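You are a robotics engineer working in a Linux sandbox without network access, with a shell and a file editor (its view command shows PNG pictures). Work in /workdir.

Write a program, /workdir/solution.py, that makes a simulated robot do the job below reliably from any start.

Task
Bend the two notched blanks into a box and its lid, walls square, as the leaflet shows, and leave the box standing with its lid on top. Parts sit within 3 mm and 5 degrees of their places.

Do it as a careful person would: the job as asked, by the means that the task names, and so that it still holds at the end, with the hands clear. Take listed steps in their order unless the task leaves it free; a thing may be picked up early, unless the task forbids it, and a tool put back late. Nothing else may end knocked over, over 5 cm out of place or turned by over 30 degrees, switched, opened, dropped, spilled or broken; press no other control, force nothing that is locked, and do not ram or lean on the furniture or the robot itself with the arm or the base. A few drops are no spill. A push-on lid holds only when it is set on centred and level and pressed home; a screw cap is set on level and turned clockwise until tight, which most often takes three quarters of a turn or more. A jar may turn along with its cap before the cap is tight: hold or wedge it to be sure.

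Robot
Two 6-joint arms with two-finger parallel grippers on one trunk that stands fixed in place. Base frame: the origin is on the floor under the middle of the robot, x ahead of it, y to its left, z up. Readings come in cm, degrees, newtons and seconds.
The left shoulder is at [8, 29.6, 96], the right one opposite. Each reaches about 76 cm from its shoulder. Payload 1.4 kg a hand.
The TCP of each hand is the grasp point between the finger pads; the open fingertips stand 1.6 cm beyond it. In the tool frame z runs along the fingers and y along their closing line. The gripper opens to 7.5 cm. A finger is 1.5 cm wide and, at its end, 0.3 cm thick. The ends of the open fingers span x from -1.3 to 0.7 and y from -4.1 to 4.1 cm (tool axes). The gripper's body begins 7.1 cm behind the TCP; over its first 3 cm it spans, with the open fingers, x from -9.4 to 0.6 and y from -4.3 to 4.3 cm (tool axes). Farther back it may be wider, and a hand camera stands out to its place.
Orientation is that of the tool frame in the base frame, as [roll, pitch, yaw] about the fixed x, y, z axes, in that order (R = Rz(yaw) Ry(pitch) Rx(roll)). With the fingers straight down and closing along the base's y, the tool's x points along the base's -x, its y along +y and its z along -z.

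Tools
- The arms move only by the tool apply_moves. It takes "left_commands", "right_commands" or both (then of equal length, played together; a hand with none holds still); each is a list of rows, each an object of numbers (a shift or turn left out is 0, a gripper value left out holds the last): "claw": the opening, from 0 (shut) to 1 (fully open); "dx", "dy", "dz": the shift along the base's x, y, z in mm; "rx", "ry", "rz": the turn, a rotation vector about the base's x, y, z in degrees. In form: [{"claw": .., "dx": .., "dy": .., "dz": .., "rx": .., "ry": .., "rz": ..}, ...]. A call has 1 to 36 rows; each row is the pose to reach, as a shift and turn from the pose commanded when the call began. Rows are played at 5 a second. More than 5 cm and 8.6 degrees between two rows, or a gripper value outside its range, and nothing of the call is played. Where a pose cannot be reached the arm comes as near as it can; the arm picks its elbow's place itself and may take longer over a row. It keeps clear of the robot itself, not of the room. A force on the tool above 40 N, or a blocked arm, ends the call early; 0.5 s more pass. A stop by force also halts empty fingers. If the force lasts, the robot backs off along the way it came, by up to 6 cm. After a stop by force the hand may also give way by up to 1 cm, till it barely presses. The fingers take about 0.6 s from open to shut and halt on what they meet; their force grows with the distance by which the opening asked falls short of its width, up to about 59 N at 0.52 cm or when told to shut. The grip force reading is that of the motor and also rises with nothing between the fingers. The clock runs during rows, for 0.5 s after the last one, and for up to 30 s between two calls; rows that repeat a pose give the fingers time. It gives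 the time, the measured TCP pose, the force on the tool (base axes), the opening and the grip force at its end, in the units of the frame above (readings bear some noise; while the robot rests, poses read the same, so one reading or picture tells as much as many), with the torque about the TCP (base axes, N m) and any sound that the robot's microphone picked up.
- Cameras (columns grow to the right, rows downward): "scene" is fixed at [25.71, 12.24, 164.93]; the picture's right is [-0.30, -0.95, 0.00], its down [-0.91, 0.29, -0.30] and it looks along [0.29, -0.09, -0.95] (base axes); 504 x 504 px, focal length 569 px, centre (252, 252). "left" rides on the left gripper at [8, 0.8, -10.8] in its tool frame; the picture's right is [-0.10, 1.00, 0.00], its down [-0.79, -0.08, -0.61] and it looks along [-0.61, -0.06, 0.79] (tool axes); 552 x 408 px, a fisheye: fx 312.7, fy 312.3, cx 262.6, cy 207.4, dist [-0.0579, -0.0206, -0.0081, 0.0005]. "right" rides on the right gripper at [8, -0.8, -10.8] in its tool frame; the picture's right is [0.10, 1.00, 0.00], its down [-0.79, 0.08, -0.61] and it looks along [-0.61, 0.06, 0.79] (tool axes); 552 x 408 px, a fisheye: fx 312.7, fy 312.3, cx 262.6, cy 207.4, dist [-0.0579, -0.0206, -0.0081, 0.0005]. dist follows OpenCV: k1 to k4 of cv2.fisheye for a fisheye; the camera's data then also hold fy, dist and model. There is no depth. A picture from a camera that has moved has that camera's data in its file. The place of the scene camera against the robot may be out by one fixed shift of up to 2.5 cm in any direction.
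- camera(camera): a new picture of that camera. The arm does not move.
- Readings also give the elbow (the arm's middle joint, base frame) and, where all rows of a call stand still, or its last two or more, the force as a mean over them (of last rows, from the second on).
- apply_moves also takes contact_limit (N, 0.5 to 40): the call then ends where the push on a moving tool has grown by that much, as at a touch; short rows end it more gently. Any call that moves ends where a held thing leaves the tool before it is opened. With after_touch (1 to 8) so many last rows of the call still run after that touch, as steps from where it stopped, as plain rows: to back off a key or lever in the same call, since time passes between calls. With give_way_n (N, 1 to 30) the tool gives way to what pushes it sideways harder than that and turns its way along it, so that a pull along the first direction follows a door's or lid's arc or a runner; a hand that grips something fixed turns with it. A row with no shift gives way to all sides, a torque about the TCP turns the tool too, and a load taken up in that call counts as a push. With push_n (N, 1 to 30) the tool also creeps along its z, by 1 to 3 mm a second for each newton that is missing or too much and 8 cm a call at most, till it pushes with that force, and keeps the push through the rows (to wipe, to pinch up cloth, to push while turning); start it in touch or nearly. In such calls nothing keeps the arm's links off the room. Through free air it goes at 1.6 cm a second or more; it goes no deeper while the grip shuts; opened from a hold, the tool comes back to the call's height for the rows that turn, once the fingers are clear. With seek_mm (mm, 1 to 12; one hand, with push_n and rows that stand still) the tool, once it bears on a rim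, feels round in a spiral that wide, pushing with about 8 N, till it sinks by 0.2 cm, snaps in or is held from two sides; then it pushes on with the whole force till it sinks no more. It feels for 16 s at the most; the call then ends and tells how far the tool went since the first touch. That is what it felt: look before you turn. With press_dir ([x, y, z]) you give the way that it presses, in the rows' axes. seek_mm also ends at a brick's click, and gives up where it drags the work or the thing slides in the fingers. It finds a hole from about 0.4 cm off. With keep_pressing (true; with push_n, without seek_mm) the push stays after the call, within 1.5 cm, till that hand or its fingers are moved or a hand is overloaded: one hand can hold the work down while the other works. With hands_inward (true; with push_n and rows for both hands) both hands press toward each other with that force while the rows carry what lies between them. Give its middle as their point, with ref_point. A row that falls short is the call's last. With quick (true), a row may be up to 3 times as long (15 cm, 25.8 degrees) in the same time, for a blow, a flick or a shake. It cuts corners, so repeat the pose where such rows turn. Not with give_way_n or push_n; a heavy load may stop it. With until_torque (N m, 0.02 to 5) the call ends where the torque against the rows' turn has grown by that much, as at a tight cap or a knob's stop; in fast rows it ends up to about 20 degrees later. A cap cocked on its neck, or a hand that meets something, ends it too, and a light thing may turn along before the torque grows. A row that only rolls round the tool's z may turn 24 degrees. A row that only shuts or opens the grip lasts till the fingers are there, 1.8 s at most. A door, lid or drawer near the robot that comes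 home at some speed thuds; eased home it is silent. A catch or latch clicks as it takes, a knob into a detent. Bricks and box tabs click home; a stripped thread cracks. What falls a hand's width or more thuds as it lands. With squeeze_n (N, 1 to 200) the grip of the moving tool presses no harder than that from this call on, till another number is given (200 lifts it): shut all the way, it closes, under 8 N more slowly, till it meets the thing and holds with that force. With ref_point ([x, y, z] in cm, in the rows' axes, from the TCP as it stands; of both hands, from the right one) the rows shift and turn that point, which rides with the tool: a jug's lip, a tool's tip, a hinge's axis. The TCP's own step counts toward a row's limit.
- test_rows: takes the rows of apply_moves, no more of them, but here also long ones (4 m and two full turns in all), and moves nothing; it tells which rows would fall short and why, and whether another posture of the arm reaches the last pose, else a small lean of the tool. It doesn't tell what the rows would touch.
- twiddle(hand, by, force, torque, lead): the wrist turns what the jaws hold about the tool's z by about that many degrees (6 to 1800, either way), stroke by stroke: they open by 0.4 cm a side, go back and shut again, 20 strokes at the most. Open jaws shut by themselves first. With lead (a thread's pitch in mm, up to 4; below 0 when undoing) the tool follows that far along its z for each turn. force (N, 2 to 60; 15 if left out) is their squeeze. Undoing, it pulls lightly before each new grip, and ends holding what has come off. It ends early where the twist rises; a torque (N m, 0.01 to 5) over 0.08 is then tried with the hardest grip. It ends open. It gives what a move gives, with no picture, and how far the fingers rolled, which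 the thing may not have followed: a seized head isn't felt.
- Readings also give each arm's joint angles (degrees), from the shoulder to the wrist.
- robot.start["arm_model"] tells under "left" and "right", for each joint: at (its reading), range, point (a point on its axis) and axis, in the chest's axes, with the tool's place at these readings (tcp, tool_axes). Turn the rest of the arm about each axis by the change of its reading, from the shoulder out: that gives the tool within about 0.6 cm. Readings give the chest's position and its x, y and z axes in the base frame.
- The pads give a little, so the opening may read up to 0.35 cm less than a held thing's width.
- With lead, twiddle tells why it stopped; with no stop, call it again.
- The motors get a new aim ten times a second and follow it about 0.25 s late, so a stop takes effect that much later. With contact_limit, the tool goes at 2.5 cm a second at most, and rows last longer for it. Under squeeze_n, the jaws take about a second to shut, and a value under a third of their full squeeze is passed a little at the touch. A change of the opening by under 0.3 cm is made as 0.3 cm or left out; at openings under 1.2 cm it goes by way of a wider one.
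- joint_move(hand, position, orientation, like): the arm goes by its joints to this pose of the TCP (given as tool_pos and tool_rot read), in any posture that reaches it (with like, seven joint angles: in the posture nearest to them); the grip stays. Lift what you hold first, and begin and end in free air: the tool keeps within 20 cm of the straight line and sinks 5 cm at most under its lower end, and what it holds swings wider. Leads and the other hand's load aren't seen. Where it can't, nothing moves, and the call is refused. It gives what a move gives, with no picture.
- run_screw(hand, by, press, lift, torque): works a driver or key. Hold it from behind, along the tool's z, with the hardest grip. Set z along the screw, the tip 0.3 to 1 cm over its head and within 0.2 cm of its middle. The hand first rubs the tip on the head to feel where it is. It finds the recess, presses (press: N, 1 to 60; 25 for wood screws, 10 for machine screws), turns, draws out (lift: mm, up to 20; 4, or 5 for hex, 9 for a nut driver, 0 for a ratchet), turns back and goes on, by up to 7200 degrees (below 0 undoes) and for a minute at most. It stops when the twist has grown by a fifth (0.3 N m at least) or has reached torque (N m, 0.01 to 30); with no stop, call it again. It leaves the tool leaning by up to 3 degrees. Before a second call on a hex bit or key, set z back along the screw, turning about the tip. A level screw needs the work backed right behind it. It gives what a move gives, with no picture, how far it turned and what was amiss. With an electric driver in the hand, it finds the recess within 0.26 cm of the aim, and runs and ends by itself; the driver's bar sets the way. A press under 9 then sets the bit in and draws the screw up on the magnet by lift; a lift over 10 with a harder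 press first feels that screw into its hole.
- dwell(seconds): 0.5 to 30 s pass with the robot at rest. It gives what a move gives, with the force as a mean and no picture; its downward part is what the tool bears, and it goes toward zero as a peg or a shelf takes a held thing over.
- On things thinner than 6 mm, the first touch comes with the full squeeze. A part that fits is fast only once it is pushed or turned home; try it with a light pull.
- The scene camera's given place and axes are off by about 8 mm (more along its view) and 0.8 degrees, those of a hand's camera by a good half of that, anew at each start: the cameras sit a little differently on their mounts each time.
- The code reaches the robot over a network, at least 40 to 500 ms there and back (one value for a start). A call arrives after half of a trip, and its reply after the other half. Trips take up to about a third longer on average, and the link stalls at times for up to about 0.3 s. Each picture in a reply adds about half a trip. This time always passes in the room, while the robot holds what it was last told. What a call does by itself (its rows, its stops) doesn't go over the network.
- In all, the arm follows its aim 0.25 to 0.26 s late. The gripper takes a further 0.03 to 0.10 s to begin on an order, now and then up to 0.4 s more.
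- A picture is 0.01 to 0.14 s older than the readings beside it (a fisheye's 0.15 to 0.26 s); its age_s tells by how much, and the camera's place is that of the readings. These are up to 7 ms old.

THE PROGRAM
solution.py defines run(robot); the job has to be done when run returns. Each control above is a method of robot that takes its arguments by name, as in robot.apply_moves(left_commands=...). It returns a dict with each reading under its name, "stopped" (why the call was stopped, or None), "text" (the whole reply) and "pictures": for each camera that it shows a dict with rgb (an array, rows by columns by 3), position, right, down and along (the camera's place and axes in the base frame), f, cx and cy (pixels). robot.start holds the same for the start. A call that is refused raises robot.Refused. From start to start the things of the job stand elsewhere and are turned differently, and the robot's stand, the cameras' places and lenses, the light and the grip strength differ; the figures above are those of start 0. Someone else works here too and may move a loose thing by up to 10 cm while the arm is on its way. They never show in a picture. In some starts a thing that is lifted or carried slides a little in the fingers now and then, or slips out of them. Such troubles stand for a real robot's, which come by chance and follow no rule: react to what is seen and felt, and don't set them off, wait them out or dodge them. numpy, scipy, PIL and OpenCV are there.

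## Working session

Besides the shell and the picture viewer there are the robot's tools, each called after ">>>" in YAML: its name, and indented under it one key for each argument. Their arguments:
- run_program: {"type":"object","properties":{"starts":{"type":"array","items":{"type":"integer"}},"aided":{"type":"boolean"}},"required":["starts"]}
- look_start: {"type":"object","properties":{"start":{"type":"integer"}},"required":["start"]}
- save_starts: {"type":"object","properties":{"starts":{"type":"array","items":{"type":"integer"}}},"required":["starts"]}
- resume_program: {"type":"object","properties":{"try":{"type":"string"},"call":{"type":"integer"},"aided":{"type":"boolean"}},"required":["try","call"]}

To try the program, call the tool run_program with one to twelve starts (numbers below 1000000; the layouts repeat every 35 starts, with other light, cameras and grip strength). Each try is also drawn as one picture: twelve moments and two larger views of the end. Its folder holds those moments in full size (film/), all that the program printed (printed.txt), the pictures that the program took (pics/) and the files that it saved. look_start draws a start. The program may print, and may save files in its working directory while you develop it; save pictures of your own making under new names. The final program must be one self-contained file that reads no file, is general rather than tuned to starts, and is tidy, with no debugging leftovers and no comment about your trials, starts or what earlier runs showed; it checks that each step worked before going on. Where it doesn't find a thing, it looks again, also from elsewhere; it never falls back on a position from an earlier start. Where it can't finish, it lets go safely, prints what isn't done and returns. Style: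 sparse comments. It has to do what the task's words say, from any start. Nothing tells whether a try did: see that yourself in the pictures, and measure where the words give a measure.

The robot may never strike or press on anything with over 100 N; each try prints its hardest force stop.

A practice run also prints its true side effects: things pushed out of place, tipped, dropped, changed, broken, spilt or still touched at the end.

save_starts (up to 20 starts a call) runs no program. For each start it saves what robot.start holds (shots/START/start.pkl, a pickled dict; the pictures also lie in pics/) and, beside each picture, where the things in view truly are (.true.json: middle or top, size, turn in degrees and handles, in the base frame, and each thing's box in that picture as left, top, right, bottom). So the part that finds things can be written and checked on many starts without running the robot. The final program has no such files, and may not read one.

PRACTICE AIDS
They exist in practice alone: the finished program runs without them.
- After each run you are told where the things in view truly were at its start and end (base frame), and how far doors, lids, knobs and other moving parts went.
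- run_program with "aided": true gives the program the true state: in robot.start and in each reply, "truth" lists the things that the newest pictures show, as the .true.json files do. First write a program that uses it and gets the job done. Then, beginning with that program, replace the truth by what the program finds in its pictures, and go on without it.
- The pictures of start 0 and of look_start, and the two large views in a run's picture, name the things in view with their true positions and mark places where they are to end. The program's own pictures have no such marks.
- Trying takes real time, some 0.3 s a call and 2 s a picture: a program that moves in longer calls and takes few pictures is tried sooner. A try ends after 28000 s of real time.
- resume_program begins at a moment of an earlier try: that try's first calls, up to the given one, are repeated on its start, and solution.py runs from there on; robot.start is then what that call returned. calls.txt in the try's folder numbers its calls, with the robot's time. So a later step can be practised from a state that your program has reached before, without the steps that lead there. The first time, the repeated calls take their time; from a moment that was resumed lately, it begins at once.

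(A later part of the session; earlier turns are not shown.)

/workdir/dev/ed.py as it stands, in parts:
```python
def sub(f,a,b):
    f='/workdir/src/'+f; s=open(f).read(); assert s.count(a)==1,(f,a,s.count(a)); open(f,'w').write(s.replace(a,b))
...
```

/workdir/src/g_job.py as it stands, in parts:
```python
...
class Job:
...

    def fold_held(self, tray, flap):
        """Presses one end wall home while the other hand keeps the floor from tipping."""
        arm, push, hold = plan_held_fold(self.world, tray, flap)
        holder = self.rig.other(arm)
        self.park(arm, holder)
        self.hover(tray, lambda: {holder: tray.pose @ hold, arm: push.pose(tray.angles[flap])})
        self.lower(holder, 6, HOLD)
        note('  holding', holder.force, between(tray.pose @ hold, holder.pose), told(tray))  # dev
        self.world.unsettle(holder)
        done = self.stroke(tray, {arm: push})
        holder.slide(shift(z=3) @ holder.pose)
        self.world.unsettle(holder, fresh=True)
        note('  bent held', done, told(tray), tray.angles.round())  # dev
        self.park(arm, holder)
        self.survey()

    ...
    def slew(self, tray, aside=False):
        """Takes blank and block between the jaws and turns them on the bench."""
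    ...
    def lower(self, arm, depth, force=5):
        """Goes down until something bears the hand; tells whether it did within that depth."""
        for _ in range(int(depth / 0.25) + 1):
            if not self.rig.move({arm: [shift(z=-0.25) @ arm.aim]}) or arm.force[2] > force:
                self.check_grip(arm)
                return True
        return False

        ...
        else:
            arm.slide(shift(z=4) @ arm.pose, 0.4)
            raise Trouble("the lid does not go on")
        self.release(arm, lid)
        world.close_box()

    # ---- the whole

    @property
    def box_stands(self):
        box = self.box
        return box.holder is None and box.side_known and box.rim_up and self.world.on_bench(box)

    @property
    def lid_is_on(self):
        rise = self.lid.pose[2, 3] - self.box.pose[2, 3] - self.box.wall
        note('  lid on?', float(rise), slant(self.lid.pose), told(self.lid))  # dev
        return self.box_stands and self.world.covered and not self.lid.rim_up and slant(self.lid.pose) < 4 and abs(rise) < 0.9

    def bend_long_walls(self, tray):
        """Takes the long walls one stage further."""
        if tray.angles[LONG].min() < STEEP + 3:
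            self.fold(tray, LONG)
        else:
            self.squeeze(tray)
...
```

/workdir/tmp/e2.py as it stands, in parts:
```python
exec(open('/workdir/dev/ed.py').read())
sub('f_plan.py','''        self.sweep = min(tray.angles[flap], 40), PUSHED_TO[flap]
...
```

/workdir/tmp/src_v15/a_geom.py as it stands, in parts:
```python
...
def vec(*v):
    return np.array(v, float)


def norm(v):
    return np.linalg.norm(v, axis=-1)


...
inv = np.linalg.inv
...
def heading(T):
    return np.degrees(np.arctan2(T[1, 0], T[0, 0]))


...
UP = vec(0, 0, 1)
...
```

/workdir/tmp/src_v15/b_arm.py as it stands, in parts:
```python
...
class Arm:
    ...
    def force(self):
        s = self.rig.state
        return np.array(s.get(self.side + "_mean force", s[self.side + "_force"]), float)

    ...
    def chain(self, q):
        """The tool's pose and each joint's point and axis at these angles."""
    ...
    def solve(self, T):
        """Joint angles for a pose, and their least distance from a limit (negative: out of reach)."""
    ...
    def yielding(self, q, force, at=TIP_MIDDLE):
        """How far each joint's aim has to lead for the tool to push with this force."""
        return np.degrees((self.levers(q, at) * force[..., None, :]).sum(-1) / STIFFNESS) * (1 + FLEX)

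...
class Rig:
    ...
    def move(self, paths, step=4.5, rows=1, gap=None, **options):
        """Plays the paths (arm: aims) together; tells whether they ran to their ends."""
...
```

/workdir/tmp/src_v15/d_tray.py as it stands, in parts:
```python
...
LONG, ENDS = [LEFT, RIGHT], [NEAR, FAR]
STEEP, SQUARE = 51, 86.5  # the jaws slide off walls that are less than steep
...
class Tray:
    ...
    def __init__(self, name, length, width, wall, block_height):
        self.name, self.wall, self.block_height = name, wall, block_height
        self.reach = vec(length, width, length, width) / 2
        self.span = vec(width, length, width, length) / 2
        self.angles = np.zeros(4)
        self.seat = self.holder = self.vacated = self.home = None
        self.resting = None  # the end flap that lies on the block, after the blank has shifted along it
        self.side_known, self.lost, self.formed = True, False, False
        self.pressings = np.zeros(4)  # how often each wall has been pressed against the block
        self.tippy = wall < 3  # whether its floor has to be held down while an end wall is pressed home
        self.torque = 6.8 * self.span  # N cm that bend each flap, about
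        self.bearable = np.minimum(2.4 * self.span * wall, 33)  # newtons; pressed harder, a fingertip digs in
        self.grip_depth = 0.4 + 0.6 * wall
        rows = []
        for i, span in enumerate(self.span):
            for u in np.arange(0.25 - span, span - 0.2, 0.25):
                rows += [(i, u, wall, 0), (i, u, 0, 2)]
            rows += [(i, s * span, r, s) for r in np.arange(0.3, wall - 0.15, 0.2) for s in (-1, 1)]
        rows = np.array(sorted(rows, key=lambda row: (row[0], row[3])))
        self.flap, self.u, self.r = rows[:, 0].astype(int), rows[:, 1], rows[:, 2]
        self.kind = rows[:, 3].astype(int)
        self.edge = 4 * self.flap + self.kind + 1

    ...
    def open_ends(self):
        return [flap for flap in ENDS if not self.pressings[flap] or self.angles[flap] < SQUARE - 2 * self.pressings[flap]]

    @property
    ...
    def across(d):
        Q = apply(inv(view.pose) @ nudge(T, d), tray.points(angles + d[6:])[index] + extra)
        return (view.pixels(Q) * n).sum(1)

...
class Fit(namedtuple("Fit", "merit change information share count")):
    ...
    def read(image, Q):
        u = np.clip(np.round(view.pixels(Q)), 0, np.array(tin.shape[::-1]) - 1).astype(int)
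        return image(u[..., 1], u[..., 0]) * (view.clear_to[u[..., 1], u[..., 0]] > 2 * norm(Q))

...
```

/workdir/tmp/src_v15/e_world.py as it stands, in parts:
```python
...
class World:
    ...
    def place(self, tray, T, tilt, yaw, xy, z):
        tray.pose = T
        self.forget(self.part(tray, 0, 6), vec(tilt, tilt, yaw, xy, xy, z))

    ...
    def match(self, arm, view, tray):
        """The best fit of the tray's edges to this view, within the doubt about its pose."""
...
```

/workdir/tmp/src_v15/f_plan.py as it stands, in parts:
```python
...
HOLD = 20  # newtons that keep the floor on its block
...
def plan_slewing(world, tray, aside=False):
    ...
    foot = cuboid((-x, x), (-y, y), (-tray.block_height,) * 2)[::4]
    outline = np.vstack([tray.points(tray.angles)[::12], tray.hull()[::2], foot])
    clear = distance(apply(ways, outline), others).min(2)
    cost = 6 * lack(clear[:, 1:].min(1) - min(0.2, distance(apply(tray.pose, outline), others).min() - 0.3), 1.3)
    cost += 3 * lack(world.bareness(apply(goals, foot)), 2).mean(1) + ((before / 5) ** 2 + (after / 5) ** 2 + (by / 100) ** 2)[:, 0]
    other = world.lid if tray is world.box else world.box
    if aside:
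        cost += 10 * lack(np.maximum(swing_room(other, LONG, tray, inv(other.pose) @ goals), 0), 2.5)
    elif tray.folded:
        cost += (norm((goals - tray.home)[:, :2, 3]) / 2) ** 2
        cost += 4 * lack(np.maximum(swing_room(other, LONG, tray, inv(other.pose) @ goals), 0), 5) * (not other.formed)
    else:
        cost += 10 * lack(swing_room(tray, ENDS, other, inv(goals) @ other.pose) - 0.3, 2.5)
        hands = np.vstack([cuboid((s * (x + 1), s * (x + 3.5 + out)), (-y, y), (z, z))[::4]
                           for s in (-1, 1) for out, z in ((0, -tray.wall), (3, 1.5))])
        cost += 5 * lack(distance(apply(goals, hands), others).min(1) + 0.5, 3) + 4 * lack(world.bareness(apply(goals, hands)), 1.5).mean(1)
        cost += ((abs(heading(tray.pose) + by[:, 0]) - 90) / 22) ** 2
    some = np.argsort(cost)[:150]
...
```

```bash
cd /workdir && grep -n "def heading" -A4 src/a_geom.py; ls runs/094_start31 runs/094_start62 | head -30; cat dev/build.sh; cat dev/tidy.sh; grep -n "home" src/*.py | grep -v "# dev" | cut -c1-170
```

```text
77:def heading(T):
78-    return np.degrees(np.arctan2(T[1, 0], T[0, 0]))
79-
80-
81-def slant(T):
runs/094_start31:
calls.txt
film
film.png
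pics
printed.txt
solution.py

runs/094_start62:
calls.txt
film
film.png
pics
printed.txt
solution.py
#!/bin/bash
# usage: build.sh [experiment.py [RUN CALL NAME]]
cd /workdir
if [ -n "$1" ]; then cat src/*.py dev/devlog.py $1 > solution.py; else cat src/*.py dev/devlog.py > solution.py; fi
if [ -n "$2" ]; then python3 dev/snap.py $2 $3 $4 >> solution.py; fi
cat >> solution.py <<'F'
_run = run
def run(robot): devrun(robot, _run)
F
python3 -m py_compile solution.py
#!/bin/bash
cd /workdir
cat src/*.py | grep -v '# dev$' > solution.py
python3 -m py_compile solution.py && ! grep -n "note(\|told(\|keep(\|truth" solution.py
src/d_tray.py:21:        self.seat = self.holder = self.vacated = self.home = None
src/d_tray.py:25:        self.tippy = wall < 3  # whether its floor has to be held down while an end wall is pressed home
src/f_plan.py:257:    """How to move a block out of the box's way, crosswise, or back home once its blank is folded: the hand, its grip, and
src/f_plan.py:259:    headings = heading(tray.pose) + vec(-20, -10, 0, 10, 20) if aside else vec(heading(tray.home)) if tray.folded else np.arange(70, 111, 10.0)
src/f_plan.py:274:        cost += (norm((goals - tray.home)[:, :2, 3]) / 2) ** 2
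src/g_job.py:185:        home = done and all(push.end == 90 for push in pushes.values())
src/g_job.py:186:        if home:
src/g_job.py:187:            self.press_home(pushes, force, touches)
src/g_job.py:189:            done = home = all(76 < touch.angle < 102 and touch.hold > 0 for touch in touches.values()) and (all(level) or not unheld)
src/g_job.py:190:            tray.pressings[[push.flap for push in pushes.values()]] += home
src/g_job.py:191:            tray.tippy |= not home
src/g_job.py:197:            self.world.swing(tray, push.flap, *((88.5, 3) if home else (angle[arm], 7 if done else 18)))
src/g_job.py:232:    def press_home(self, pushes, force, touches):
src/g_job.py:255:        """Presses one end wall home while the other hand keeps the floor from tipping."""
src/g_job.py:340:        tray.home = tray.pose if tray.home is None else tray.home
src/g_job.py:598:        home = hand(np.eye(4))[2, 3]
src/g_job.py:603:            if arm.pose[2, 3] < home + 0.75:
src/g_job.py:693:            if tray.vacated is None and tray.home is not None and tray.crosswise:
```

```bash
cd /workdir && grep -h "slew " runs/0[89]*/notes.txt | cut -c1-90 | tail -48
```

```text
[76] slew left box 1.50 74.13 0.00 0.94
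[147] slew left box 0.00 -67.78 0.00 0.64
[273] slew left lid 0.00 -87.04 0.00 0.76
[535] slew left lid 0.00 81.83 -1.50 0.85
[121] slew left box 4.50 -72.44 -1.50 1.88
[197] slew left box 1.50 66.39 -3.00 1.76
[361] slew right lid -3.00 75.30 3.00 1.84
[579] slew right lid -3.00 -69.00 3.00 1.63
[74] slew left box 6.00 74.37 3.00 2.88
[155] slew left box -3.00 -69.22 -4.50 2.35
[321] slew right lid -6.00 70.01 -1.50 2.23
[630] slew right lid 3.00 -55.66 1.50 0.98
```

```bash
cd /workdir && python3 - <<'E'
import glob,re
for f in sorted(glob.glob('runs/*/notes.txt')):
    d={}
    for l in open(f):
        m=re.match(r'\[\d+\] slew (\w+) (\w+) (\S+) (\S+) (\S+) (\S+)',l)
        if m: d.setdefault(m[2],[]).append(round(float(m[4])))
    if any(len(v)>1 for v in d.values()): print(f[5:-10],d,[sum(v) for v in d.values()])
E
grep -n "def find\b" -A32 src/e_world.py | cut -c1-170
```

```text
031_start1 {'box': [-92, -92, -92, -92, -92, -92, -92, -92, -92, -92]} [-920]
032_start1 {'box': [-91, 83], 'lid': [59, -54]} [-8, 5]
033_start3 {'box': [-74, 68], 'lid': [-54, 48]} [-6, -6]
033_start6 {'box': [-65, 59], 'lid': [-58, 54]} [-6, -4]
033_start8 {'box': [-78, 71], 'lid': [102]} [-7, 102]
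033_start9 {'box': [64, -57], 'lid': [69]} [7, 69]
037_start3 {'box': [-74, 68], 'lid': [-55, 49]} [-6, -6]
037_start6 {'box': [-65, 58], 'lid': [-59, 54]} [-7, -5]
037_start8 {'box': [-78, 70], 'lid': [103, -97]} [-8, 6]
037_start9 {'box': [64, -58], 'lid': [68, -63]} [6, 5]
044_start10 {'box': [49, -43], 'lid': [-78, 72]} [6, -6]
044_start12 {'box': [69, -62], 'lid': [90, -79]} [7, 11]
044_start17 {'box': [-57, 50], 'lid': [-40, 37]} [-7, -3]
044_start18 {'box': [-68, 61], 'lid': [-60, 55]} [-7, -5]
044_start4 {'box': [74, -67], 'lid': [69, -64]} [7, 5]
044_start5 {'box': [-86, 80], 'lid': [79, -60]} [-6, 19]
050_start12 {'box': [68, -62], 'lid': [90, -83]} [6, 7]
050_start17 {'box': [-57, 51], 'lid': [-61, 57]} [-6, -4]
050_start5 {'box': [-86, 80], 'lid': [79, -74]} [-6, 5]
073_start0 {'box': [62, -56], 'lid': [79, -73]} [6, 6]
073_start12 {'box': [69, -61], 'lid': [90, -85]} [8, 5]
073_start7 {'box': [-74, 70], 'lid': [78, -73]} [-4, 5]
076_start12 {'box': [69, -62], 'lid': [90, -83]} [7, 7]
076_start2 {'box': [76, -70], 'lid': [-69, 66]} [6, -3]
076_start7 {'box': [-63, 58], 'lid': [88, -80]} [-5, 8]
077_start13 {'box': [87, -80]} [7]
077_start15 {'box': [-44, 37], 'lid': [-77, 73]} [-7, -4]
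077_start16 {'box': [74, -68], 'lid': [58, -52]} [6, 6]
079_start13 {'lid': [20, -67, 49], 'box': [87, -80]} [2, 7]
083_start23 {'box': [74, -68], 'lid': [-87, 82]} [6, -5]
089_start11 {'box': [-72, 66], 'lid': [75, -69]} [-6, 6]
089_start24 {'box': [74, -69], 'lid': [70, -56]} [5, 14]
248:    def find(self, arm, view, tray):
249-        """Searches the whole view for a tray that lies on its block; tells whether it is there."""
250-        view.pose = arm.pose @ arm.mount
251-        poses = search(view, tray, self.bench + tray.block_height)
252-        if tray.seat is not None:
253-            poses = [T @ BOTH_WAYS[int(T[:3, 0] @ tray.pose[:3, 0] < 0)] for T in poses if norm((T - tray.pose)[:2, 3]) < 16]
254-        if tray is self.box and self.lid.seat is not None and self.lid.holder is None:
255-            poses = [T for T in poses if norm((T - self.lid.pose)[:2, 3]) > 3]
256-        return self.choose({arm: view}, tray, poses, (0.2, 4, 2, 2), 0.78)
257-
258-    def tinness(self, view, near):
259-        """From -1 to 1, how much bluer than the bench each pixel is."""
260-        ground = apply(shift(*near[:2, 3], self.bench), cuboid((-16, 4), (-14, 14), (0, 0)))
261-        return np.clip((np.median(sample(view.warmth, view.project(ground))) - view.warmth - 0.16) / 0.08, -1, 1)
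262-
263-    def filled(self, views, tray):
264-        """The solids that this tray cannot be in: the other tray and block, and its own block if that shows bare."""
265-        tops = [view.project(apply(tray.block, cuboid((-5, 5), (-1.5, 1.5), (0, 0)))) for view in views]
266-        bare = sum(sample(self.tinness(view, tray.block), u) @ view.shows(u, 20) for view, u in zip(views, tops)) < 0
267-        return [solid for other in self.known if other is not tray for solid in (block_solid(other), outer_solid(other))] + [block_solid(tray)] * int(bare)
268-
269-    def fallen_poses(self, views, tray, spread, filled):
270-        """Likely poses of a folded tray that may have come to rest in any way, about so far from its last place."""
271-        rng, count, half = self.rng, 60000, vec(*tray.reach[:2], tray.wall / 2)
272-        last, outline = tray.pose, cuboid((-1, 1), (-1, 1), (-1, 1))
273-        outline = outline[(np.abs(outline) == 1).sum(1) > 1] * half
274-        solids, ground = filled + [block_solid(tray)] + self.solids(self.trays), shift(*last[:2, 3], self.bench)
275-        tins = [self.tinness(view, last) for view in views]
276-
277-        def often(share):
278-            return rng.random(count) < share
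279-
280-        T = turn(z=heading(last) + rng.normal(0, 45, count)) @ turn(y=rng.normal(0, 15, count) * often(0.4))
```

```bash
cd /workdir && python3 - <<'E'
exec(open('/workdir/dev/ed.py').read())
sub('f_plan.py','''    """How to move a block out of the box's way, crosswise, or back home once its blank is folded: the hand, its grip, and''','''    """How to move a block out of the box's way, crosswise, or back home once its blank is formed: the hand, its grip, and''')
sub('f_plan.py','''    headings = heading(tray.pose) + vec(-20, -10, 0, 10, 20) if aside else vec(heading(tray.home)) if tray.folded else np.arange(70, 111, 10.0)
    turns = (np.r_[headings, headings + 180] - heading(tray.pose) + 180) % 360 - 180
    before, by, after = (v.reshape(-1, 1) for v in np.meshgrid(np.arange(-6, 6.1, 1.5), turns[abs(turns) < 125], np.arange(-6, 6.1, 1.5)))
''','''    across = (np.r_[70:111:10, -110:-69:10] - heading(tray.pose) + 180) % 360 - 180
    turns = vec(-20, -10, 0, 10, 20) if aside else vec(heading(inv(tray.pose) @ tray.home)) if tray.formed else across[abs(across) < 125]
    before, by, after = (v.reshape(-1, 1) for v in np.meshgrid(np.arange(-6, 6.1, 1.5), turns, np.arange(-6, 6.1, 1.5)))
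''')
sub('f_plan.py','''    elif tray.folded:
        cost += (norm((goals - tray.home)''','''    elif tray.formed:
        cost += (norm((goals - tray.home)''')
sub('d_tray.py','''    @property
    def rim_up(self):''','''    @property
    def astray(self):
        """Whether it lies on a block that has been left turned or far from its place."""
        if self.home is None or self.vacated is not None:
            return False
        return abs(heading(inv(self.home) @ self.pose)) > 24 or abs((inv(self.home) @ self.pose)[1, 3]) > 4.4

    @property
    def rim_up(self):''')
sub('g_job.py','''            if tray.vacated is None and tray.home is not None and tray.crosswise:
                self.slew(tray)''','''            if tray.astray:
                self.slew(tray)''')
E
grep -n "vacated" src/*.py | cut -c1-150; dev/build.sh
```

```text
src/d_tray.py:21:        self.seat = self.holder = self.vacated = self.home = None
src/d_tray.py:62:        if self.home is None or self.vacated is not None:
src/d_tray.py:74:        return self.pose if self.vacated is None else self.vacated
src/d_tray.py:78:        self.vacated, self.side_known, self.lost = self.block, False, True
src/e_world.py:140:        tray.vacated, tray.holder = tray.block, arm
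src/e_world.py:365:            fixed += [block_solid(tray)] * (tray not in but or tray.vacated is not None) + sheet_solids(tray) * (tray not in but)
src/g_job.py:67:            x += max([np.clip(tray.pose[0, 3] - 48, 0, 10) for tray in seen if tray.vacated is not None and seen[tray] < 2], default=0
src/g_job.py:74:                if k == 3 and not seen[tray] and tray.vacated is None and tray.folded:
src/g_job.py:81:                    elif seen[tray] < 2 and tray.vacated is None and (k or tray.seat is None) and world.find(arm, views[arm], tray):
src/g_job.py:83:                if seen[tray] < min(k, 2) and tray.vacated is not None and world.find_fallen(views, taken[-2:], tray, 4 + 3 * k):
src/g_job.py:420:            if -0.3 < excess < 0 and tray.folded and tray.vacated is None:  # the bare block
src/g_job.py:568:        if tray.holder is None and tray.vacated is not None:
```

>>> run_program:
  starts: [31]

```text
start 31: the program ran to its end; ended at 1909 s after 1100 calls; force stops 0; side effects: none; picture: runs/095_start31/film.png
truly, at the start (base frame, cm): 
truly, at the end (base frame, cm): 
truly, parts that move: first long box flap turns from 0 (shut) to 90 (open) degrees: 0 at the start, 0 to 90.6 on the way, 90.6 at the end; second long box flap turns from 0 (shut) to 90 (open) degrees: 0 at the start, 0 to 91.1 on the way, 91.1 at the end; first end box flap turns from 0 (shut) to 90 (open) degrees: 0 at the start, 0 to 91 on the way, 90.9 at the end; second end box flap turns from 0 (shut) to 90 (open) degrees: 0 at the start, 0 to 90.6 on the way, 90.4 at the end; second long lid flap turns from 0 (shut) to 90 (open) degrees: 0 at the start, 0 to 89.9 on the way, 89.9 at the end; second end lid flap turns from 0 (shut) to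 90 (open) degrees: 0 at the start, 0 to 90.5 on the way, 90.4 at the end; first long lid flap turns from 0 (shut) to 90 (open) degrees: 0 at the start, 0 to 89.5 on the way, 89.5 at the end; first end lid flap turns from 0 (shut) to 90 (open) degrees: 0 at the start, 0 to 90.2 on the way, 89.9 at the end
Looking again: the walls of the lid are not square.
 len(LOG)>globals().get('CAP',1100): raise RuntimeError('cap')
                                           ^^^^^^^^^^^^^^^^^^^^^^^^^
RuntimeError: cap
```

```bash
cd /workdir && ls runs/095_start31 && grep -n "slew\|bent\|TROUBLE\|formed\|held\|holding\|plan \|squeezed\|recentred" runs/095_start31/notes.txt | cut -c1-200 | head -90
```

```text
calls.txt
film
film.png
log.pkl
notes.txt
pics
printed.txt
snaps.pkl
solution.py
15:[14] plan box [3.5 3.5 4.1] 1 [-4.2, -11.5, 17.6, 0.6, 2.8, 0.0] N 16/18 lead [2, 5] 3 [13.4, -12.4, 2.0, 0.6, 2.7, 0.0] N 17/18 lead [5, 3]
46:[51]   bent True  [-0. 59. -0. 62.] [-0.58 -0.67] [-0.22  0.  ]
51:[68]   squeezed 542 50.40 [-3.13  1.11 15.35] 
54:[71] slew left box 3.00 -62.70 1.50 1.24
57:[83]   slewed [-0.51 -0.09  0.08  0.05 -0.09 -0.01] [-3.11  0.87 -0.01] 5.42 [48.26  8.1 ] 
58:[87]   slewed [ 0.22 -0.08  4.87 -0.11  0.25  0.15] [0.17 0.66 1.5 ] 5.42 [48.51  8.1 ] 
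59:[91]   slewed [ 0.36  0.03  0.55 -0.11  0.25  0.17] [-1.8   0.97 -0.22] 5.42 [50.25  8.24] 
61:[94]   slewn [50.41  8.48 80.53] -83.79 
62:[94] plan box [ 2.6  2.8 14.1] 2 [10.7, -10.4, 97.4, 0.5, 2.8, 0.0] N 6/7 lead [1, 2] 0 [17.7, 21.4, 86.9, 0.3, 2.8, 0.0] N 6/7 lead [2, 3]
111:[144]   bent True  [88. 89. 88. 90.] [0. 0.] [-0.01  0.  ]
120:[154] formed box [89.2 89.  88.8 89.8] 
122:[154] slew left box -1.50 57.38 -3.00 0.89
125:[168]   slewed [ 1.11 -0.49 -0.73  0.1   0.52  0.03] [-1.93  0.72  1.81] 5.40 [49.53  7.97] 
126:[172]   slewed [-0.17 -0.02 -5.54  0.11 -0.14  0.06] [ 0.79 -1.06  1.94] 5.40 [49.46  7.85] 
127:[176]   slewed [ 0.86 -0.3  -0.34  0.18  0.35  0.02] [ 3.34 -1.54  2.95] 5.40 [48.01  5.63] 
129:[179]   slewn [48.3   5.74 80.5 ] -34.30 
131:[179] plan lid [6.8 5.8 3.8] 1 [-12.1, -37.3, 10.6, 0.4, 1.7, 2.2] N 26/31 lead [18, 14] 3 [8.3, -26.8, -23.8, 0.9, 1.7, 2.2] N 27/27 lead [12, 10]
174:[222]   bent True  [-0. 34. -0. 43.] [-0.6  1. ] [ 0.   -0.58]
175:[222] plan lid [6.2 5.7 3. ] 1 [-19.8, -35.2, 42.7, 0.0, 1.8, 0.0] N 26/30 lead [11, 15] 3 [-16.4, -7.3, -42.4, 0.6, 1.8, 0.0] N 28/28 lead [10, 12]
214:[262]   bent False  [-0. 47. -0. 61.] [0.01 1.  ] [-0.01  0.  ]
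223:[272] plan lid [6.  5.7 6.8] 1 [6.8, -30.4, 28.8, 0.6, 1.9, 0.0] N 24/28 lead [11, 13] 3 [-16.4, -6.7, 2.9, 0.8, 1.7, 0.0] N 28/28 lead [11, 12]
250:[303]   bent True  [-0. 63. -0. 73.] [0.01 0.56] [-0.19  0.  ]
254:[316] plan lid [6.1 5.8 3.7] 1 [4.9, -34.0, 16.6, 0.7, 1.8, 0.0] N 29/29 lead [12, 13] 3 [-2.5, -17.4, -44.0, 0.4, 1.8, 0.0] N 26/29 lead [10, 13]
261:[332]   bent False  [-0. 73. -0. 91.] [-0.19 -0.36] [ 0.   -0.32]
274:[358]   squeezed 588 48.70 [-3.39 -1.16 17.25] 
277:[361] slew right lid 0.00 83.08 0.00 1.08
280:[372]   slewed [ 0.26  0.09 -4.32 -0.15 -0.06  0.17] [ 4.37 -0.22  2.52] 5.93 [ 54.93 -17.58] 
282:[375]   slewn [ 55.05 -17.94  78.72] 73.53 
283:[375] plan lid [ 3.8  3.1 11.3] 0 [-37.2, 5.8, -69.7, 0.3, 1.7, 1.6] N 11/13 lead [7, 7] 2 [-6.8, -10.7, -88.3, 0.4, 1.7, 1.6] N 11/12 lead [2, 3]
322:[417]   bent True  [45. 89. 55. 90.] [-0.    0.94] [-0.1 -0.1]
332:[427] held lid 0 left [-34.0, 15.4, -30.5, 0.1, 1.6, -1.6] 4.53 0.10
335:[446]   holding [-0.12 -3.74 20.64] [ 0.74  0.18  0.12 -0.46  0.08  0.18] 
347:[464]   bent held False  [63. 89. 56. 90.]
357:[474] held lid 2 right [5.6, -5.0, -177.3, 0.1, 1.7, -0.8] 3.53 5.71
360:[505]   holding [-3.61  2.86 12.66] [-8.5  -6.94 -1.03  1.99 -2.22 -0.01] 
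383:[532]   bent held False  [69. 89. 74. 90.]
393:[542] held lid 0 left [-38.7, -35.4, -49.2, 0.7, 1.8, -1.6] 5.60 0.22
396:[560]   holding [-1.03 -0.28 21.92] [-0.04  0.26  0.34 -0.16 -0.13  0.18] 
412:[581]   bent held True  [88. 89. 89. 90.]
422:[591] held lid 2 right [-30.3, 16.2, -119.9, 0.7, 1.7, -1.6] 3.76 5.28
425:[622]   holding [-0.24  0.47 12.4 ] [-6.97 -9.15  0.27  3.29 -2.46 -0.09] 
445:[646]   bent held False  [91. 89. 88. 90.]
455:[656] held lid 2 right [-39.7, -41.1, -148.2, -0.2, 1.9, 0.8] 3.83 3.47
458:[687]   holding [-1.62  2.28 11.86] [-6.59 -9.23  0.04  3.23 -2.48  0.01] 
478:[712]   bent held False  [91. 89. 89. 90.]
489:[722] slew right lid 0.00 17.96 0.00 0.93
492:[734]   slewed [ 0.37  0.13 -3.8  -0.02 -0.1   0.3 ] [ 2.72  0.62 -0.14] 5.93 [ 56.53 -10.92] 
494:[737]   slewn [ 56.63 -11.04  78.62] 66.09 
496:[737] held lid 2 right [-30.8, -9.6, -120.4, 0.4, 1.8, 0.0] 3.83 2.70
499:[767]   holding [-0.15  0.33 12.09] [-6.72 -9.7   0.14  3.38 -2.17 -0.04] 
519:[793]   bent held False  [91. 89. 90. 90.]
529:[803] slew right lid 0.00 13.62 0.00 0.98
532:[815]   slewed [ 0.51  0.31 -3.48 -0.11 -0.12  0.25] [3.05 0.88 1.32] 5.90 [57.08 -8.54] 
534:[818]   slewn [57.13 -8.6  78.71] 66.97 
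536:[818] held lid 2 right [-35.4, -21.5, -129.6, 0.2, 1.8, -0.8] 3.93 3.31
539:[848]   holding [-3.22  2.15 15.52] [ -5.62 -10.03   1.64   3.5   -1.73  -0.07] 
559:[873]   bent held False  [91. 89. 88. 90.]
569:[883] held lid 2 right [-33.6, -14.1, -125.1, 0.3, 1.7, -0.8] 3.95 2.98
572:[914]   holding [-2.11  0.88 15.84] [ -5.23 -10.21   1.67   3.62  -1.81  -0.14] 
590:[934]   bent held False  [91. 89. 89. 90.]
600:[944] held lid 2 right [-28.2, -19.5, -137.6, 0.2, 1.7, -0.8] 4.01 2.78
603:[975]   holding [-3.39  1.68 15.48] [-5.2  -9.99  0.99  3.56 -1.93 -0.19] 
623:[999]   bent held False  [91. 89. 85. 90.]
632:[1009] TROUBLE the walls of the lid are not square  | 
644:[1019] held lid 2 right [-39.9, 14.5, -122.2, 0.6, 1.8, -0.8] 3.83 2.84
647:[1050]   holding [-3.12  1.7  14.86] [-5.38 -9.96 -2.35  3.6  -2.23 -0.19] 
662:[1068]   bent held False  [90. 89. 91. 90.]
672:[1078] slew right lid 0.00 15.19 0.00 2.23
675:[1092]   slewed [ 0.4   0.3  -3.1  -0.09 -0.32  0.27] [-4.61 -1.4   0.38] 5.90 [59.8  -1.17] 
677:[1095]   slewn [59.84 -1.17 78.66] 67.49 
679:[1095] held lid 2 right [-39.9, -30.4, -140.2, 0.0, 1.8, -0.8] 3.81 3.65
700:    self.fold_held(tray, min(tray.open_ends, key=lambda flap: tray.angles[flap]))
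704:  File "solution.py", line 1829, in fold_held
```

```bash
cd /workdir && grep -n "def yielding" -A42 src/b_arm.py | cut -c1-190; sed -n '358,383p;423,445p' runs/095_start31/notes.txt | cut -c1-170; grep -h "holding" runs/07[3-9]*/notes.txt runs/08*/notes.txt | cut -c1-90 | head -40
```

```text
101:    def yielding(self, q, force, at=TIP_MIDDLE):
102-        """How far each joint's aim has to lead for the tool to push with this force."""
103-        return np.degrees((self.levers(q, at) * force[..., None, :]).sum(-1) / STIFFNESS) * (1 + FLEX)
104-
105-    def stiffness(self, q):
106-        """The fingertips' stiffness matrix in N / cm."""
107-        levers = self.levers(q)
108-        return inv(100 * (1 + FLEX) * (np.swapaxes(levers, -1, -2) / STIFFNESS) @ levers + 1e-6 * np.eye(3))
109-
110-    def aims(self, T, force=0 * UP, at=TIP_MIDDLE):
111-        """The poses to command for these true poses."""
112-        q = self.solve(nudge(T, -self.local))[0]
113-        return self.chain(q - self.offsets + self.yielding(q, force, at))[0]
114-
115-    def reachable(self, T):
116-        q, room = self.solve(T)
117-        return T if room > 2 else self.chain(np.clip(q, self.limits[:, 0] + 2, self.limits[:, 1] - 2))[0]
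118-
119-    def slide(self, T, step=1.0):
120-        """A straight move through free air."""
121-        return self.rig.move({self: self.aims(line(self.pose, T, step))})
122-
123-    def anchor(self):
124-        """After a stop the commanded pose is only roughly known; a joint move sets it anew."""
125-        angles = Rotation.from_matrix(self.aim[:3, :3]).as_euler("xyz", degrees=True)
126-        try:
127-            self.rig.note_reply(self.rig.robot.joint_move(hand=self.side, position=self.aim[:3, 3].tolist(), orientation=angles.tolist(),
128-                                                          like=list(self.rig.state[self.side + "_joint angles"])))
129-            self.adrift = False
130-        except self.rig.robot.Refused:
131-            self.aim = self.reading
132-
133-    def settle(self, T, within=0.07, tries=3):
134-        """Moves on until the tool is there, as friction leaves it short of its aim."""
135-        for _ in range(tries):
136-            e = between(self.pose, T)
137-            if np.abs(e[3:]).max() < within and np.abs(e[:3]).max() < 8 * within:
138-                break
139-            self.rig.move({self: [nudge(self.aim, 0.8 * e)]})
140-
141-    def jaws(self, gap, force=200):
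142-        return self.rig.move({self: [self.aim]}, rows=4, gap=gap, squeeze_n=force)
143-
[479]   see l lid 100 169 chi 5 [-0.2, 0.3, -0.3, -0.0, -0.1, 0.3] [69, 89, 56, 90]
[480]   see r lid 100 113 chi 8 [-0.6, 0.1, -0.1, 0.2, -0.0, -0.3] [69, 89, 55, 90]
[505]   holding [-3.61  2.86 12.66] [-8.5  -6.94 -1.03  1.99 -2.22 -0.01] 
[511]   see r lid 100 114 chi 1 [-0.1, 0.5, 0.2, 0.0, 0.1, -0.2] [69, 89, 51, 90]
[511]     r at 48.63 r 1.33 hold 1.03 [-0.4  0. ] F [-1. -0. 10.] | 
[513]   see r lid 100 96 chi 0 [0.1, -0.1, 0.2, -0.0, 0.1, -0.0] [69, 89, 58, 90]
[513]     r at 55.08 r 1.73 hold 0.65 [0.  0.1] F [ 0.  2. 11.] | 
[515]   see r lid 98 76 chi 0 [0.0, -0.1, 0.1, 0.0, -0.1, -0.0] [69, 89, 63, 90]
[515]     r at 67.11 r 2.04 hold 0.59 [0.3 0. ] F [ 1.  3. 10.] | 
[517]   see r lid 98 77 chi 0 [-0.1, 0.0, 0.1, -0.0, -0.1, -0.0] [69, 89, 70, 90]
[517]     r at 74.06 r 2.03 hold 0.63 [0.3 0. ] F [2. 2. 9.] | 
[518]     home [16] [6.7] 
[519]     home [16] [6.3] 
[520]     home [16] [4.3] 
[521]     home [16] [3.1] 
[522]     home [16] [2.4] 
[523]     home [16] [2.8] 
[524]     home [16] [2.4] 
[525]     home [16] [3.6] 
[526]     home [16] [1.5] 
[527]     home [16] [1.1] 
[528]     home [16] [0.6] 
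[529]   see r lid 74 67 chi 3 [-0.2, 0.1, -1.0, 0.0, 0.0, -0.3] [69, 89, 92, 90]
[529]     r at 178.79 r 0.66 hold 2.10 [ 0.3 -0.2] F [-15.   0.   0.] | 
[530]     lag right 0.12 [ 2.37 -0.06 -0.73] 
[532]   bent held False  [69. 89. 74. 90.]
[596]   see l lid 97 211 chi 1 [-0.1, -0.1, -0.1, -0.1, 0.1, 0.1] [91, 89, 89, 90]
[597]   see r lid 99 180 chi 3 [0.2, 0.2, 0.6, 0.0, 0.0, 0.0] [91, 89, 89, 90]
[622]   holding [-0.24  0.47 12.4 ] [-6.97 -9.15  0.27  3.29 -2.46 -0.09] 
[627]   see r lid 89 159 chi 2 [0.4, 0.8, 0.2, -0.1, 0.1, 0.0] [91, 89, 90, 90]
[627]     r at 88.42 r 1.81 hold 0.78 [0.2 0. ] F [ 0. -1.  7.] | 
[628]     home [16] [6.5] 
[629]     home [16] [6.8] 
[630]     home [16] [4.2] 
[631]     home [16] [3.7] 
[632]     home [16] [2.6] 
[633]     home [16] [4.2] 
[634]     home [16] [2.6] 
[635]     home [16] [3.5] 
[636]     home [16] [1.7] 
[637]     home [16] [2.0] 
[638]     home [16] [3.6] 
[639]     home [16] [1.5] 
[640]     home [16] [1.4] 
[641]     home [16] [1.3] 
[643]   see r lid 93 157 chi 33 [1.4, 0.6, -1.6, -0.0, 1.0, -0.0] [91, 89, 93, 90]
[643]     r at 131.82 r 0.66 hold 2.22 [-0.3  1.2] F [-10.  -0.  11.] | 
[644]     lag right -0.01 [ 0.24  0.24 -1.41] 
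[646]   bent held False  [91. 89. 88. 90.]
[768]   holding [ 0.15  3.26 21.05] [-0.52  0.83 -0.16 -0.27 -0.02  0.02] [45.9 89.7 56.9 
[812]   holding [-3.91 -8.53 23.48] [ 0.87  0.39  0.18  0.01  0.07 -0.04] [64.4 89.7 56.9 
[874]   holding [ 0.13  3.3  20.58] [-0.89  0.39 -0.46 -0.28 -0.03  0.06] [64.4 89.7 87.2 
[352]   holding [-2.57 -2.97 20.28] [ 0.74  0.04  0.11 -0.25  0.27  0.14] [49.6 90.4 56.9 
[412]   holding [ 1.14 -3.31 21.91] [ 0.71  0.58 -0.04 -0.11  0.15  0.09] [90.0 90.4 56.9 
[451]   holding [ 0.89 -2.23 20.2 ] [ 1.13  0.68 -0.08 -0.09  0.14  0.11] [89.9 90.4 57.0 
[505]   holding [-0.19  3.67 21.01] [-0.71  0.65  0.34 -0.2   0.04  0.13] [89.9 90.4 90.1 
[446]   holding [ 1.67  2.28 22.6 ] [ 0.01  0.52 -0.15 -0.28  0.02  0.06] [46.8 91.3 52.6 
[504]   holding [-2.16  6.97 20.81] [-1.08  0.37 -0.54 -0.01 -0.25 -0.2 ] [89.7 91.3 52.6 
[551]   holding [-0.99  5.51 21.37] [-0.75  1.16 -0.98 -0.34 -0.27 -0.17] [89.5 91.2 71.3 
[402]   holding [ 0.11 -4.09 23.3 ] [0.4  0.44 0.17 0.16 0.01 0.05] [50.3 90.0 49.7 90.2] 
[454]   holding [-2.68 -2.82 20.17] [ 1.11 -0.84  0.19 -0.19  0.06  0.01] [90.4 90.0 49.7 
[490]   holding [-2.3  -2.04 20.62] [ 1.72 -0.39  0.26 -0.4   0.2   0.  ] [90.4 89.9 50.0 
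[549]   holding [-3.16 -2.8  20.79] [ 0.94  0.05  0.38 -0.3  -0.07 -0.01] [90.4 89.8 89.7 
[603]   holding [ 1.38  3.31 21.19] [-0.76  0.73 -0.32 -0.26 -0.13  0.09] [90.3 89.8 90.0 
```

```bash
cd /workdir && python3 - <<'E'
exec(open('/workdir/dev/ed.py').read())
sub('d_tray.py','''        self.pressings = np.zeros(4)  # how often each wall has been pressed against the block
''','''        self.pressings, self.shoves = np.zeros((2, 4))  # how often each wall has been pressed home; and with the blank giving way
''')
sub('d_tray.py','''        return [flap for flap in ENDS if not self.pressings[flap] or self.angles[flap] < SQUARE - 2 * self.pressings[flap]]
''','''        wanted = np.select([self.pressings > 0, self.shoves > 1], [SQUARE - 2 * self.pressings, SQUARE + 1], np.inf)
        return [flap for flap in ENDS if self.angles[flap] < wanted[flap]]
''')
sub('g_job.py','''            tray.pressings[[push.flap for push in pushes.values()]] += home
''','''            (tray.pressings if home else tray.shoves)[[push.flap for push in pushes.values()]] += 1
''')
sub('g_job.py','''        self.lower(holder, 6, HOLD)
''','''        self.bear_down(holder)
''')
sub('g_job.py','''    def fold_held(self, tray, flap):''','''    def bear_down(self, arm):
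        """Presses the fingertips straight down on the floor. Merely aimed lower, a stretched arm would slide off."""
        self.lower(arm, 6, HOLD / 3)
        for _ in range(12):
            short = HOLD - arm.force[2]
            extra = arm.yielding(arm.joints, -np.clip(0.7 * short, 1, 3) * UP)
            if short < 0 or not self.rig.move({arm: [arm.chain(arm.solve(arm.aim)[0] + extra)[0]]}, rows=2):
                break

    def fold_held(self, tray, flap):''')
E
sed -i 's/,1100)/,1400)/' dev/devlog.py; dev/build.sh
```

```text
(no output)
```

>>> run_program:
  starts: [66]

```text
start 66: the program ran to its end; ended at 1269 s after 672 calls; force stops 0; side effects: none; picture: runs/096_start66/film.png
truly, at the start (base frame, cm): 
truly, at the end (base frame, cm): narrow lid blank middle [42.2, -10.9, 79.7], turned 89.0 degrees; second end lid flap middle [42.0, -18.1, 78.6], turned to 90.4 degrees (shut 0.0, open 90.0); second end box flap middle [41.9, -18.0, 77.8], turned to 91.2 degrees (shut 0.0, open 90.0); second long lid flap middle [39.2, -10.8, 78.6], turned to 90.8 degrees (shut 0.0, open 90.0); first long box flap middle [39.4, -10.9, 77.8], turned to 91.0 degrees (shut 0.0, open 90.0); square steel offcut middle [46.6, -59.7, 76.2], turned 174.0 degrees; square steel offcut middle [46.3, -62.2, 76.1], turned 104.0 degrees; lid forming block middle [54.8, -16.5, 77.5], turned 3.0 degrees; square steel offcut middle [49.8, -61.1, 76.2], turned 148.0 degrees; small tapping hammer middle [53.6, -32.6, 76.9], turned -170.0 degrees; square steel offcut middle [52.9, -59.0, 76.3], turned 160.0 degrees; first end box flap middle [42.3, -4.0, 77.8], turned to 90.0 degrees (shut 0.0, open 90.0); first end lid flap middle [42.3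, -3.6, 78.6], turned to 85.8 degrees (shut 0.0, open 90.0); box forming block middle [46.6, 4.9, 78.2], turned -36.0 degrees; square steel offcut middle [46.5, -65.4, 76.3], turned 118.0 degrees; square steel offcut middle [51.5, -63.5, 76.0], turned 111.0 degrees
truly, parts that move: first long box flap turns from 0 (shut) to 90 (open) degrees: 0 at the start, 0 to 91.1 on the way, 91 at the end; second long box flap turns from 0 (shut) to 90 (open) degrees: 0 at the start, 0 to 91.1 on the way, 91 at the end; first end box flap turns from 0 (shut) to 90 (open) degrees: 0 at the start, 0 to 90.2 on the way, 90 at the end; second end box flap turns from 0 (shut) to 90 (open) degrees: 0 at the start, 0 to 91.5 on the way, 91.2 at the end; second long lid flap turns from 0 (shut) to 90 (open) degrees: 0 at the start, 0 to 90.8 on the way, 90.8 at the end; second end lid flap turns from 0 (shut) to 90 (open) degrees: 0 at the start, 0 to 90.4 on the way, 90.4 at the end; first long lid flap turns from 0 (shut) to 90 (open) degrees: 0 at the start, 0 to 90.3 on the way, 90.3 at the end; first end lid flap turns from 0 (shut) to 90 (open) degrees: 0 at the start, 0 to 85.8 on the way, 85.8 at the end
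Done: the box stands with its lid on.
```

```bash
cd /workdir && uptime && grep -n "slew \|bent\|TROUBLE\|formed\|held\|holding\|    home\|   [lr] at" runs/096_start66/notes.txt | awk -F: '$1>270' | cut -c1-150 | tail -70; ps aux --sort=-%cpu | head -4 | cut -c1-150
```

```text
 11:31:22 up 1 day, 22:52,  0 users,  load average: 0.02, 0.08, 0.08
271:[359]     l at 43.26 r 1.88 hold 0.47 [ 0.3 -0. ] F [ 0. -3.  8.] | [46. 89. 33. 89.]
272:[359]     r at 31.00 r 1.84 hold 0.63 [0.1 0.2] F [1. 2. 9.] | 
275:[362]     l at 58.59 r 2.20 hold 0.39 [1. 1.] F [2. 2. 8.] | [58. 89. 42. 89.]
276:[362]     r at 43.19 r 1.86 hold 0.62 [0.1 0.2] F [-1.  0. 10.] | 
277:[363]   bent False  [59. 89. 43. 89.] [-0.49 -0.36] [ 0.   -0.15]
287:[373] held lid 2 right [14.8, -4.8, -177.9, 0.2, 1.7, -0.8] 3.57 4.38
290:[397]   holding [ 0.78 -1.   20.67] [-4.04 -5.07  0.71  1.76 -1.47  0.37] 
292:[404]     r at 36.13 r 1.69 hold 0.63 [ 0.1 -0. ] F [1. 4. 7.] | 
294:[406]     r at 36.24 r 1.68 hold 0.65 [ 0. -0.] F [ 1.  2. 12.] | 
296:[408]     r at 50.41 r 1.64 hold 0.75 [-0.  0.] F [-1.  1. 11.] | 
298:[410]     r at 63.25 r 1.82 hold 0.73 [ 0.2 -0.2] F [ 0.  3. 10.] | 
300:[412]     r at 80.34 r 1.99 hold 0.85 [ 0.3 -0.3] F [ 1. -4.  9.] | 
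301:[413]     home [16] [7.0] 
302:[414]     home [16] [5.3] 
303:[415]     home [16] [3.8] 
304:[416]     home [16] [2.1] 
305:[417]     home [16] [1.5] 
306:[418]     home [16] [1.1] 
307:[419]     home [16] [6.9] 
308:[420]     home [16] [5.0] 
309:[421]     home [16] [4.5] 
310:[422]     home [16] [2.3] 
311:[423]     home [16] [3.6] 
312:[424]     home [16] [2.6] 
313:[425]     home [16] [1.6] 
314:[426]     home [16] [3.4] 
316:[428]     r at 179.01 r 1.10 hold 1.10 [ 2.  -0.7] F [-14.  -3.   1.] | 
318:[431]   bent held False  [57. 89. 80. 89.]
328:[441] held lid 0 left [-26.9, 6.8, -31.7, 0.2, 1.7, -1.6] 5.33 0.22
333:[462]   holding [-0.91 -0.4  20.01] [-0.36  0.11  0.43 -0.08 -0.28  0.03] 
335:[468]     l at 53.61 r 1.74 hold 0.62 [ 0.2 -0.1] F [ 0. -1.  8.] | 
337:[470]     l at 71.83 r 2.11 hold 0.51 [0.7 0.5] F [ 1. -1.  8.] | 
339:[472]     l at 74.59 r 2.17 hold 0.45 [1.  0.5] F [4. 1. 9.] | 
340:[473]     home [15] [3.3] 
341:[474]     home [15] [3.3] 
342:[475]     home [15] [3.4] 
343:[476]     home [15] [2.7] 
344:[477]     home [15] [1.5] 
345:[478]     home [15] [1.3] 
346:[479]     home [15] [-1.2] 
348:[480]     l at 89.01 r 2.15 hold 0.98 [1.  0.5] F [ 3.  5. 17.] | 
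350:[483]   bent held True  [88. 89. 87. 89.]
360:[493] held lid 2 right [11.1, 7.4, -179.7, 0.3, 1.7, 0.0] 3.55 2.57
365:[519]   holding [-1.98  0.78 20.96] [-1.62 -2.98 -0.26  0.84 -0.74 -0.12] 
367:[524]     r at 89.35 r 1.45 hold 1.76 [-0.3 -0.2] F [-0.  2.  6.] | 
368:[525]     home [16] [8.9] 
369:[526]     home [16] [7.7] 
370:[527]     home [16] [5.4] 
371:[528]     home [16] [3.6] 
372:[529]     home [16] [2.5] 
373:[530]     home [16] [0.8] 
375:[531]     r at 91.13 r 2.04 hold 1.31 [ 0.3 -0.2] F [ 2.  6. 16.] | 
377:[534]   bent held True  [85. 89. 88. 89.]
386:[544] formed lid [85.2 88.5 91.6 89.3] 
388:[544] slew right lid 0.00 -77.37 -3.00 1.29
USER       PID %CPU %MEM    VSZ   RSS TTY      STAT START   TIME COMMAND
root         1  0.2  0.4  69960 16352 ?        S<Ll  2026   7:05 /process_api --firecracker-init --addr 0.0.0.0:2024 --max-ws-buffer-size 32768 --bloc
root     22913  0.2  0.0      0     0 ?        I    11:15   0:02 [kdamond.0]
```

View /workdir/runs/096_start66/film.png

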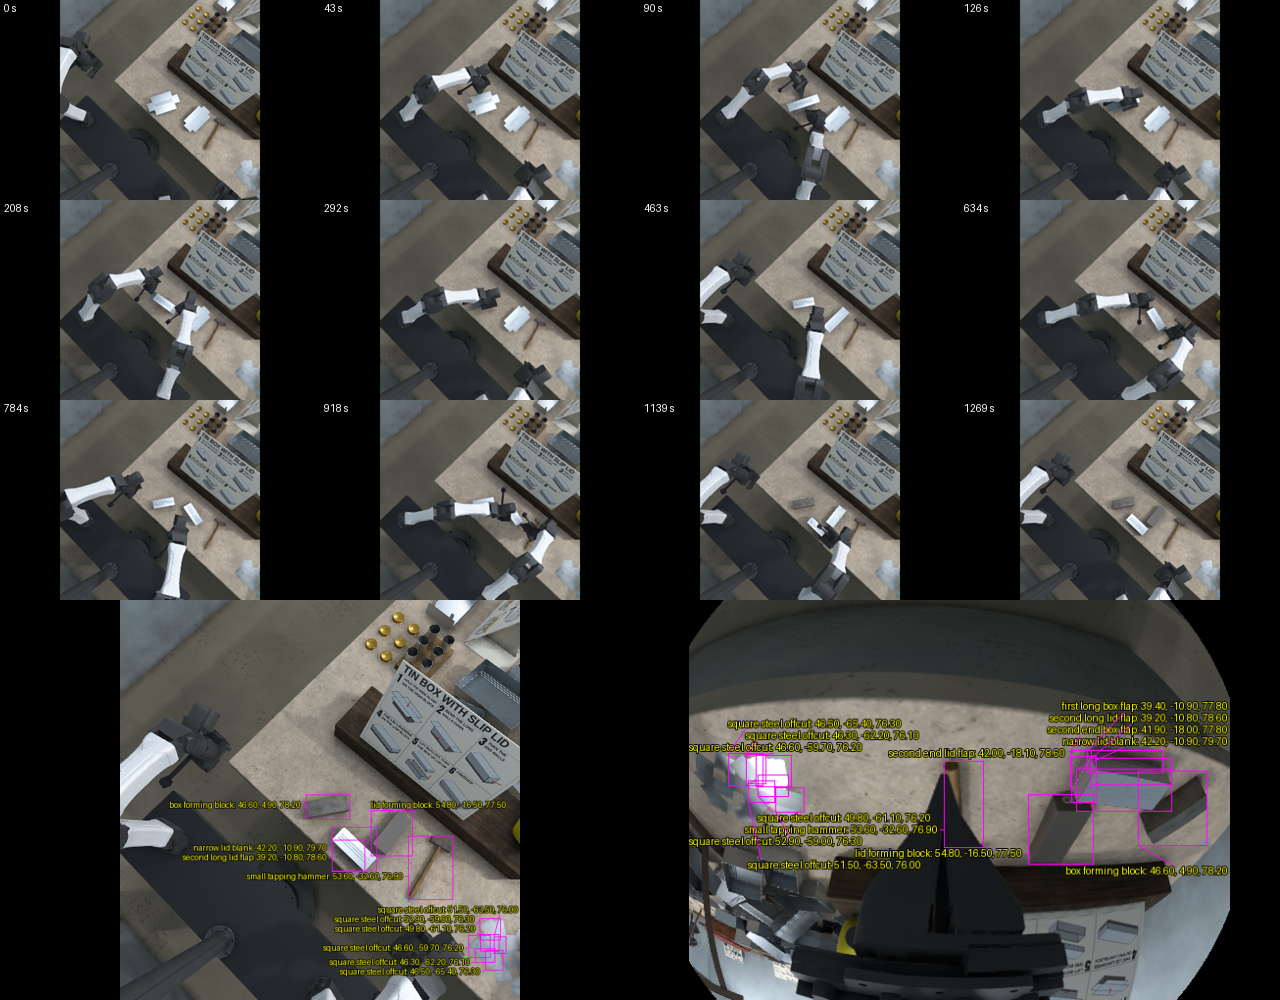

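```bash
cd /workdir && python3 - <<'E'
exec(open('/workdir/dev/ed.py').read())
sub('d_tray.py','[SQUARE - 2 * self.pressings, SQUARE + 1]','[SQUARE + 2 - 2 * self.pressings, SQUARE + 1]')
E
dev/tidy.sh && cp solution.py tmp/tidy_v5.py && cp -r src tmp/src_v16 && wc -l solution.py && grep -n "^import\|^from\|open(\|pickle" solution.py
```

```text
2280 solution.py
2:import re
3:from collections import namedtuple
4:from contextlib import suppress
6:import cv2
7:import numpy as np
8:from scipy.ndimage import map_coordinates, maximum_filter1d
9:from scipy.spatial.distance import cdist
10:from scipy.spatial.transform import Rotation
```

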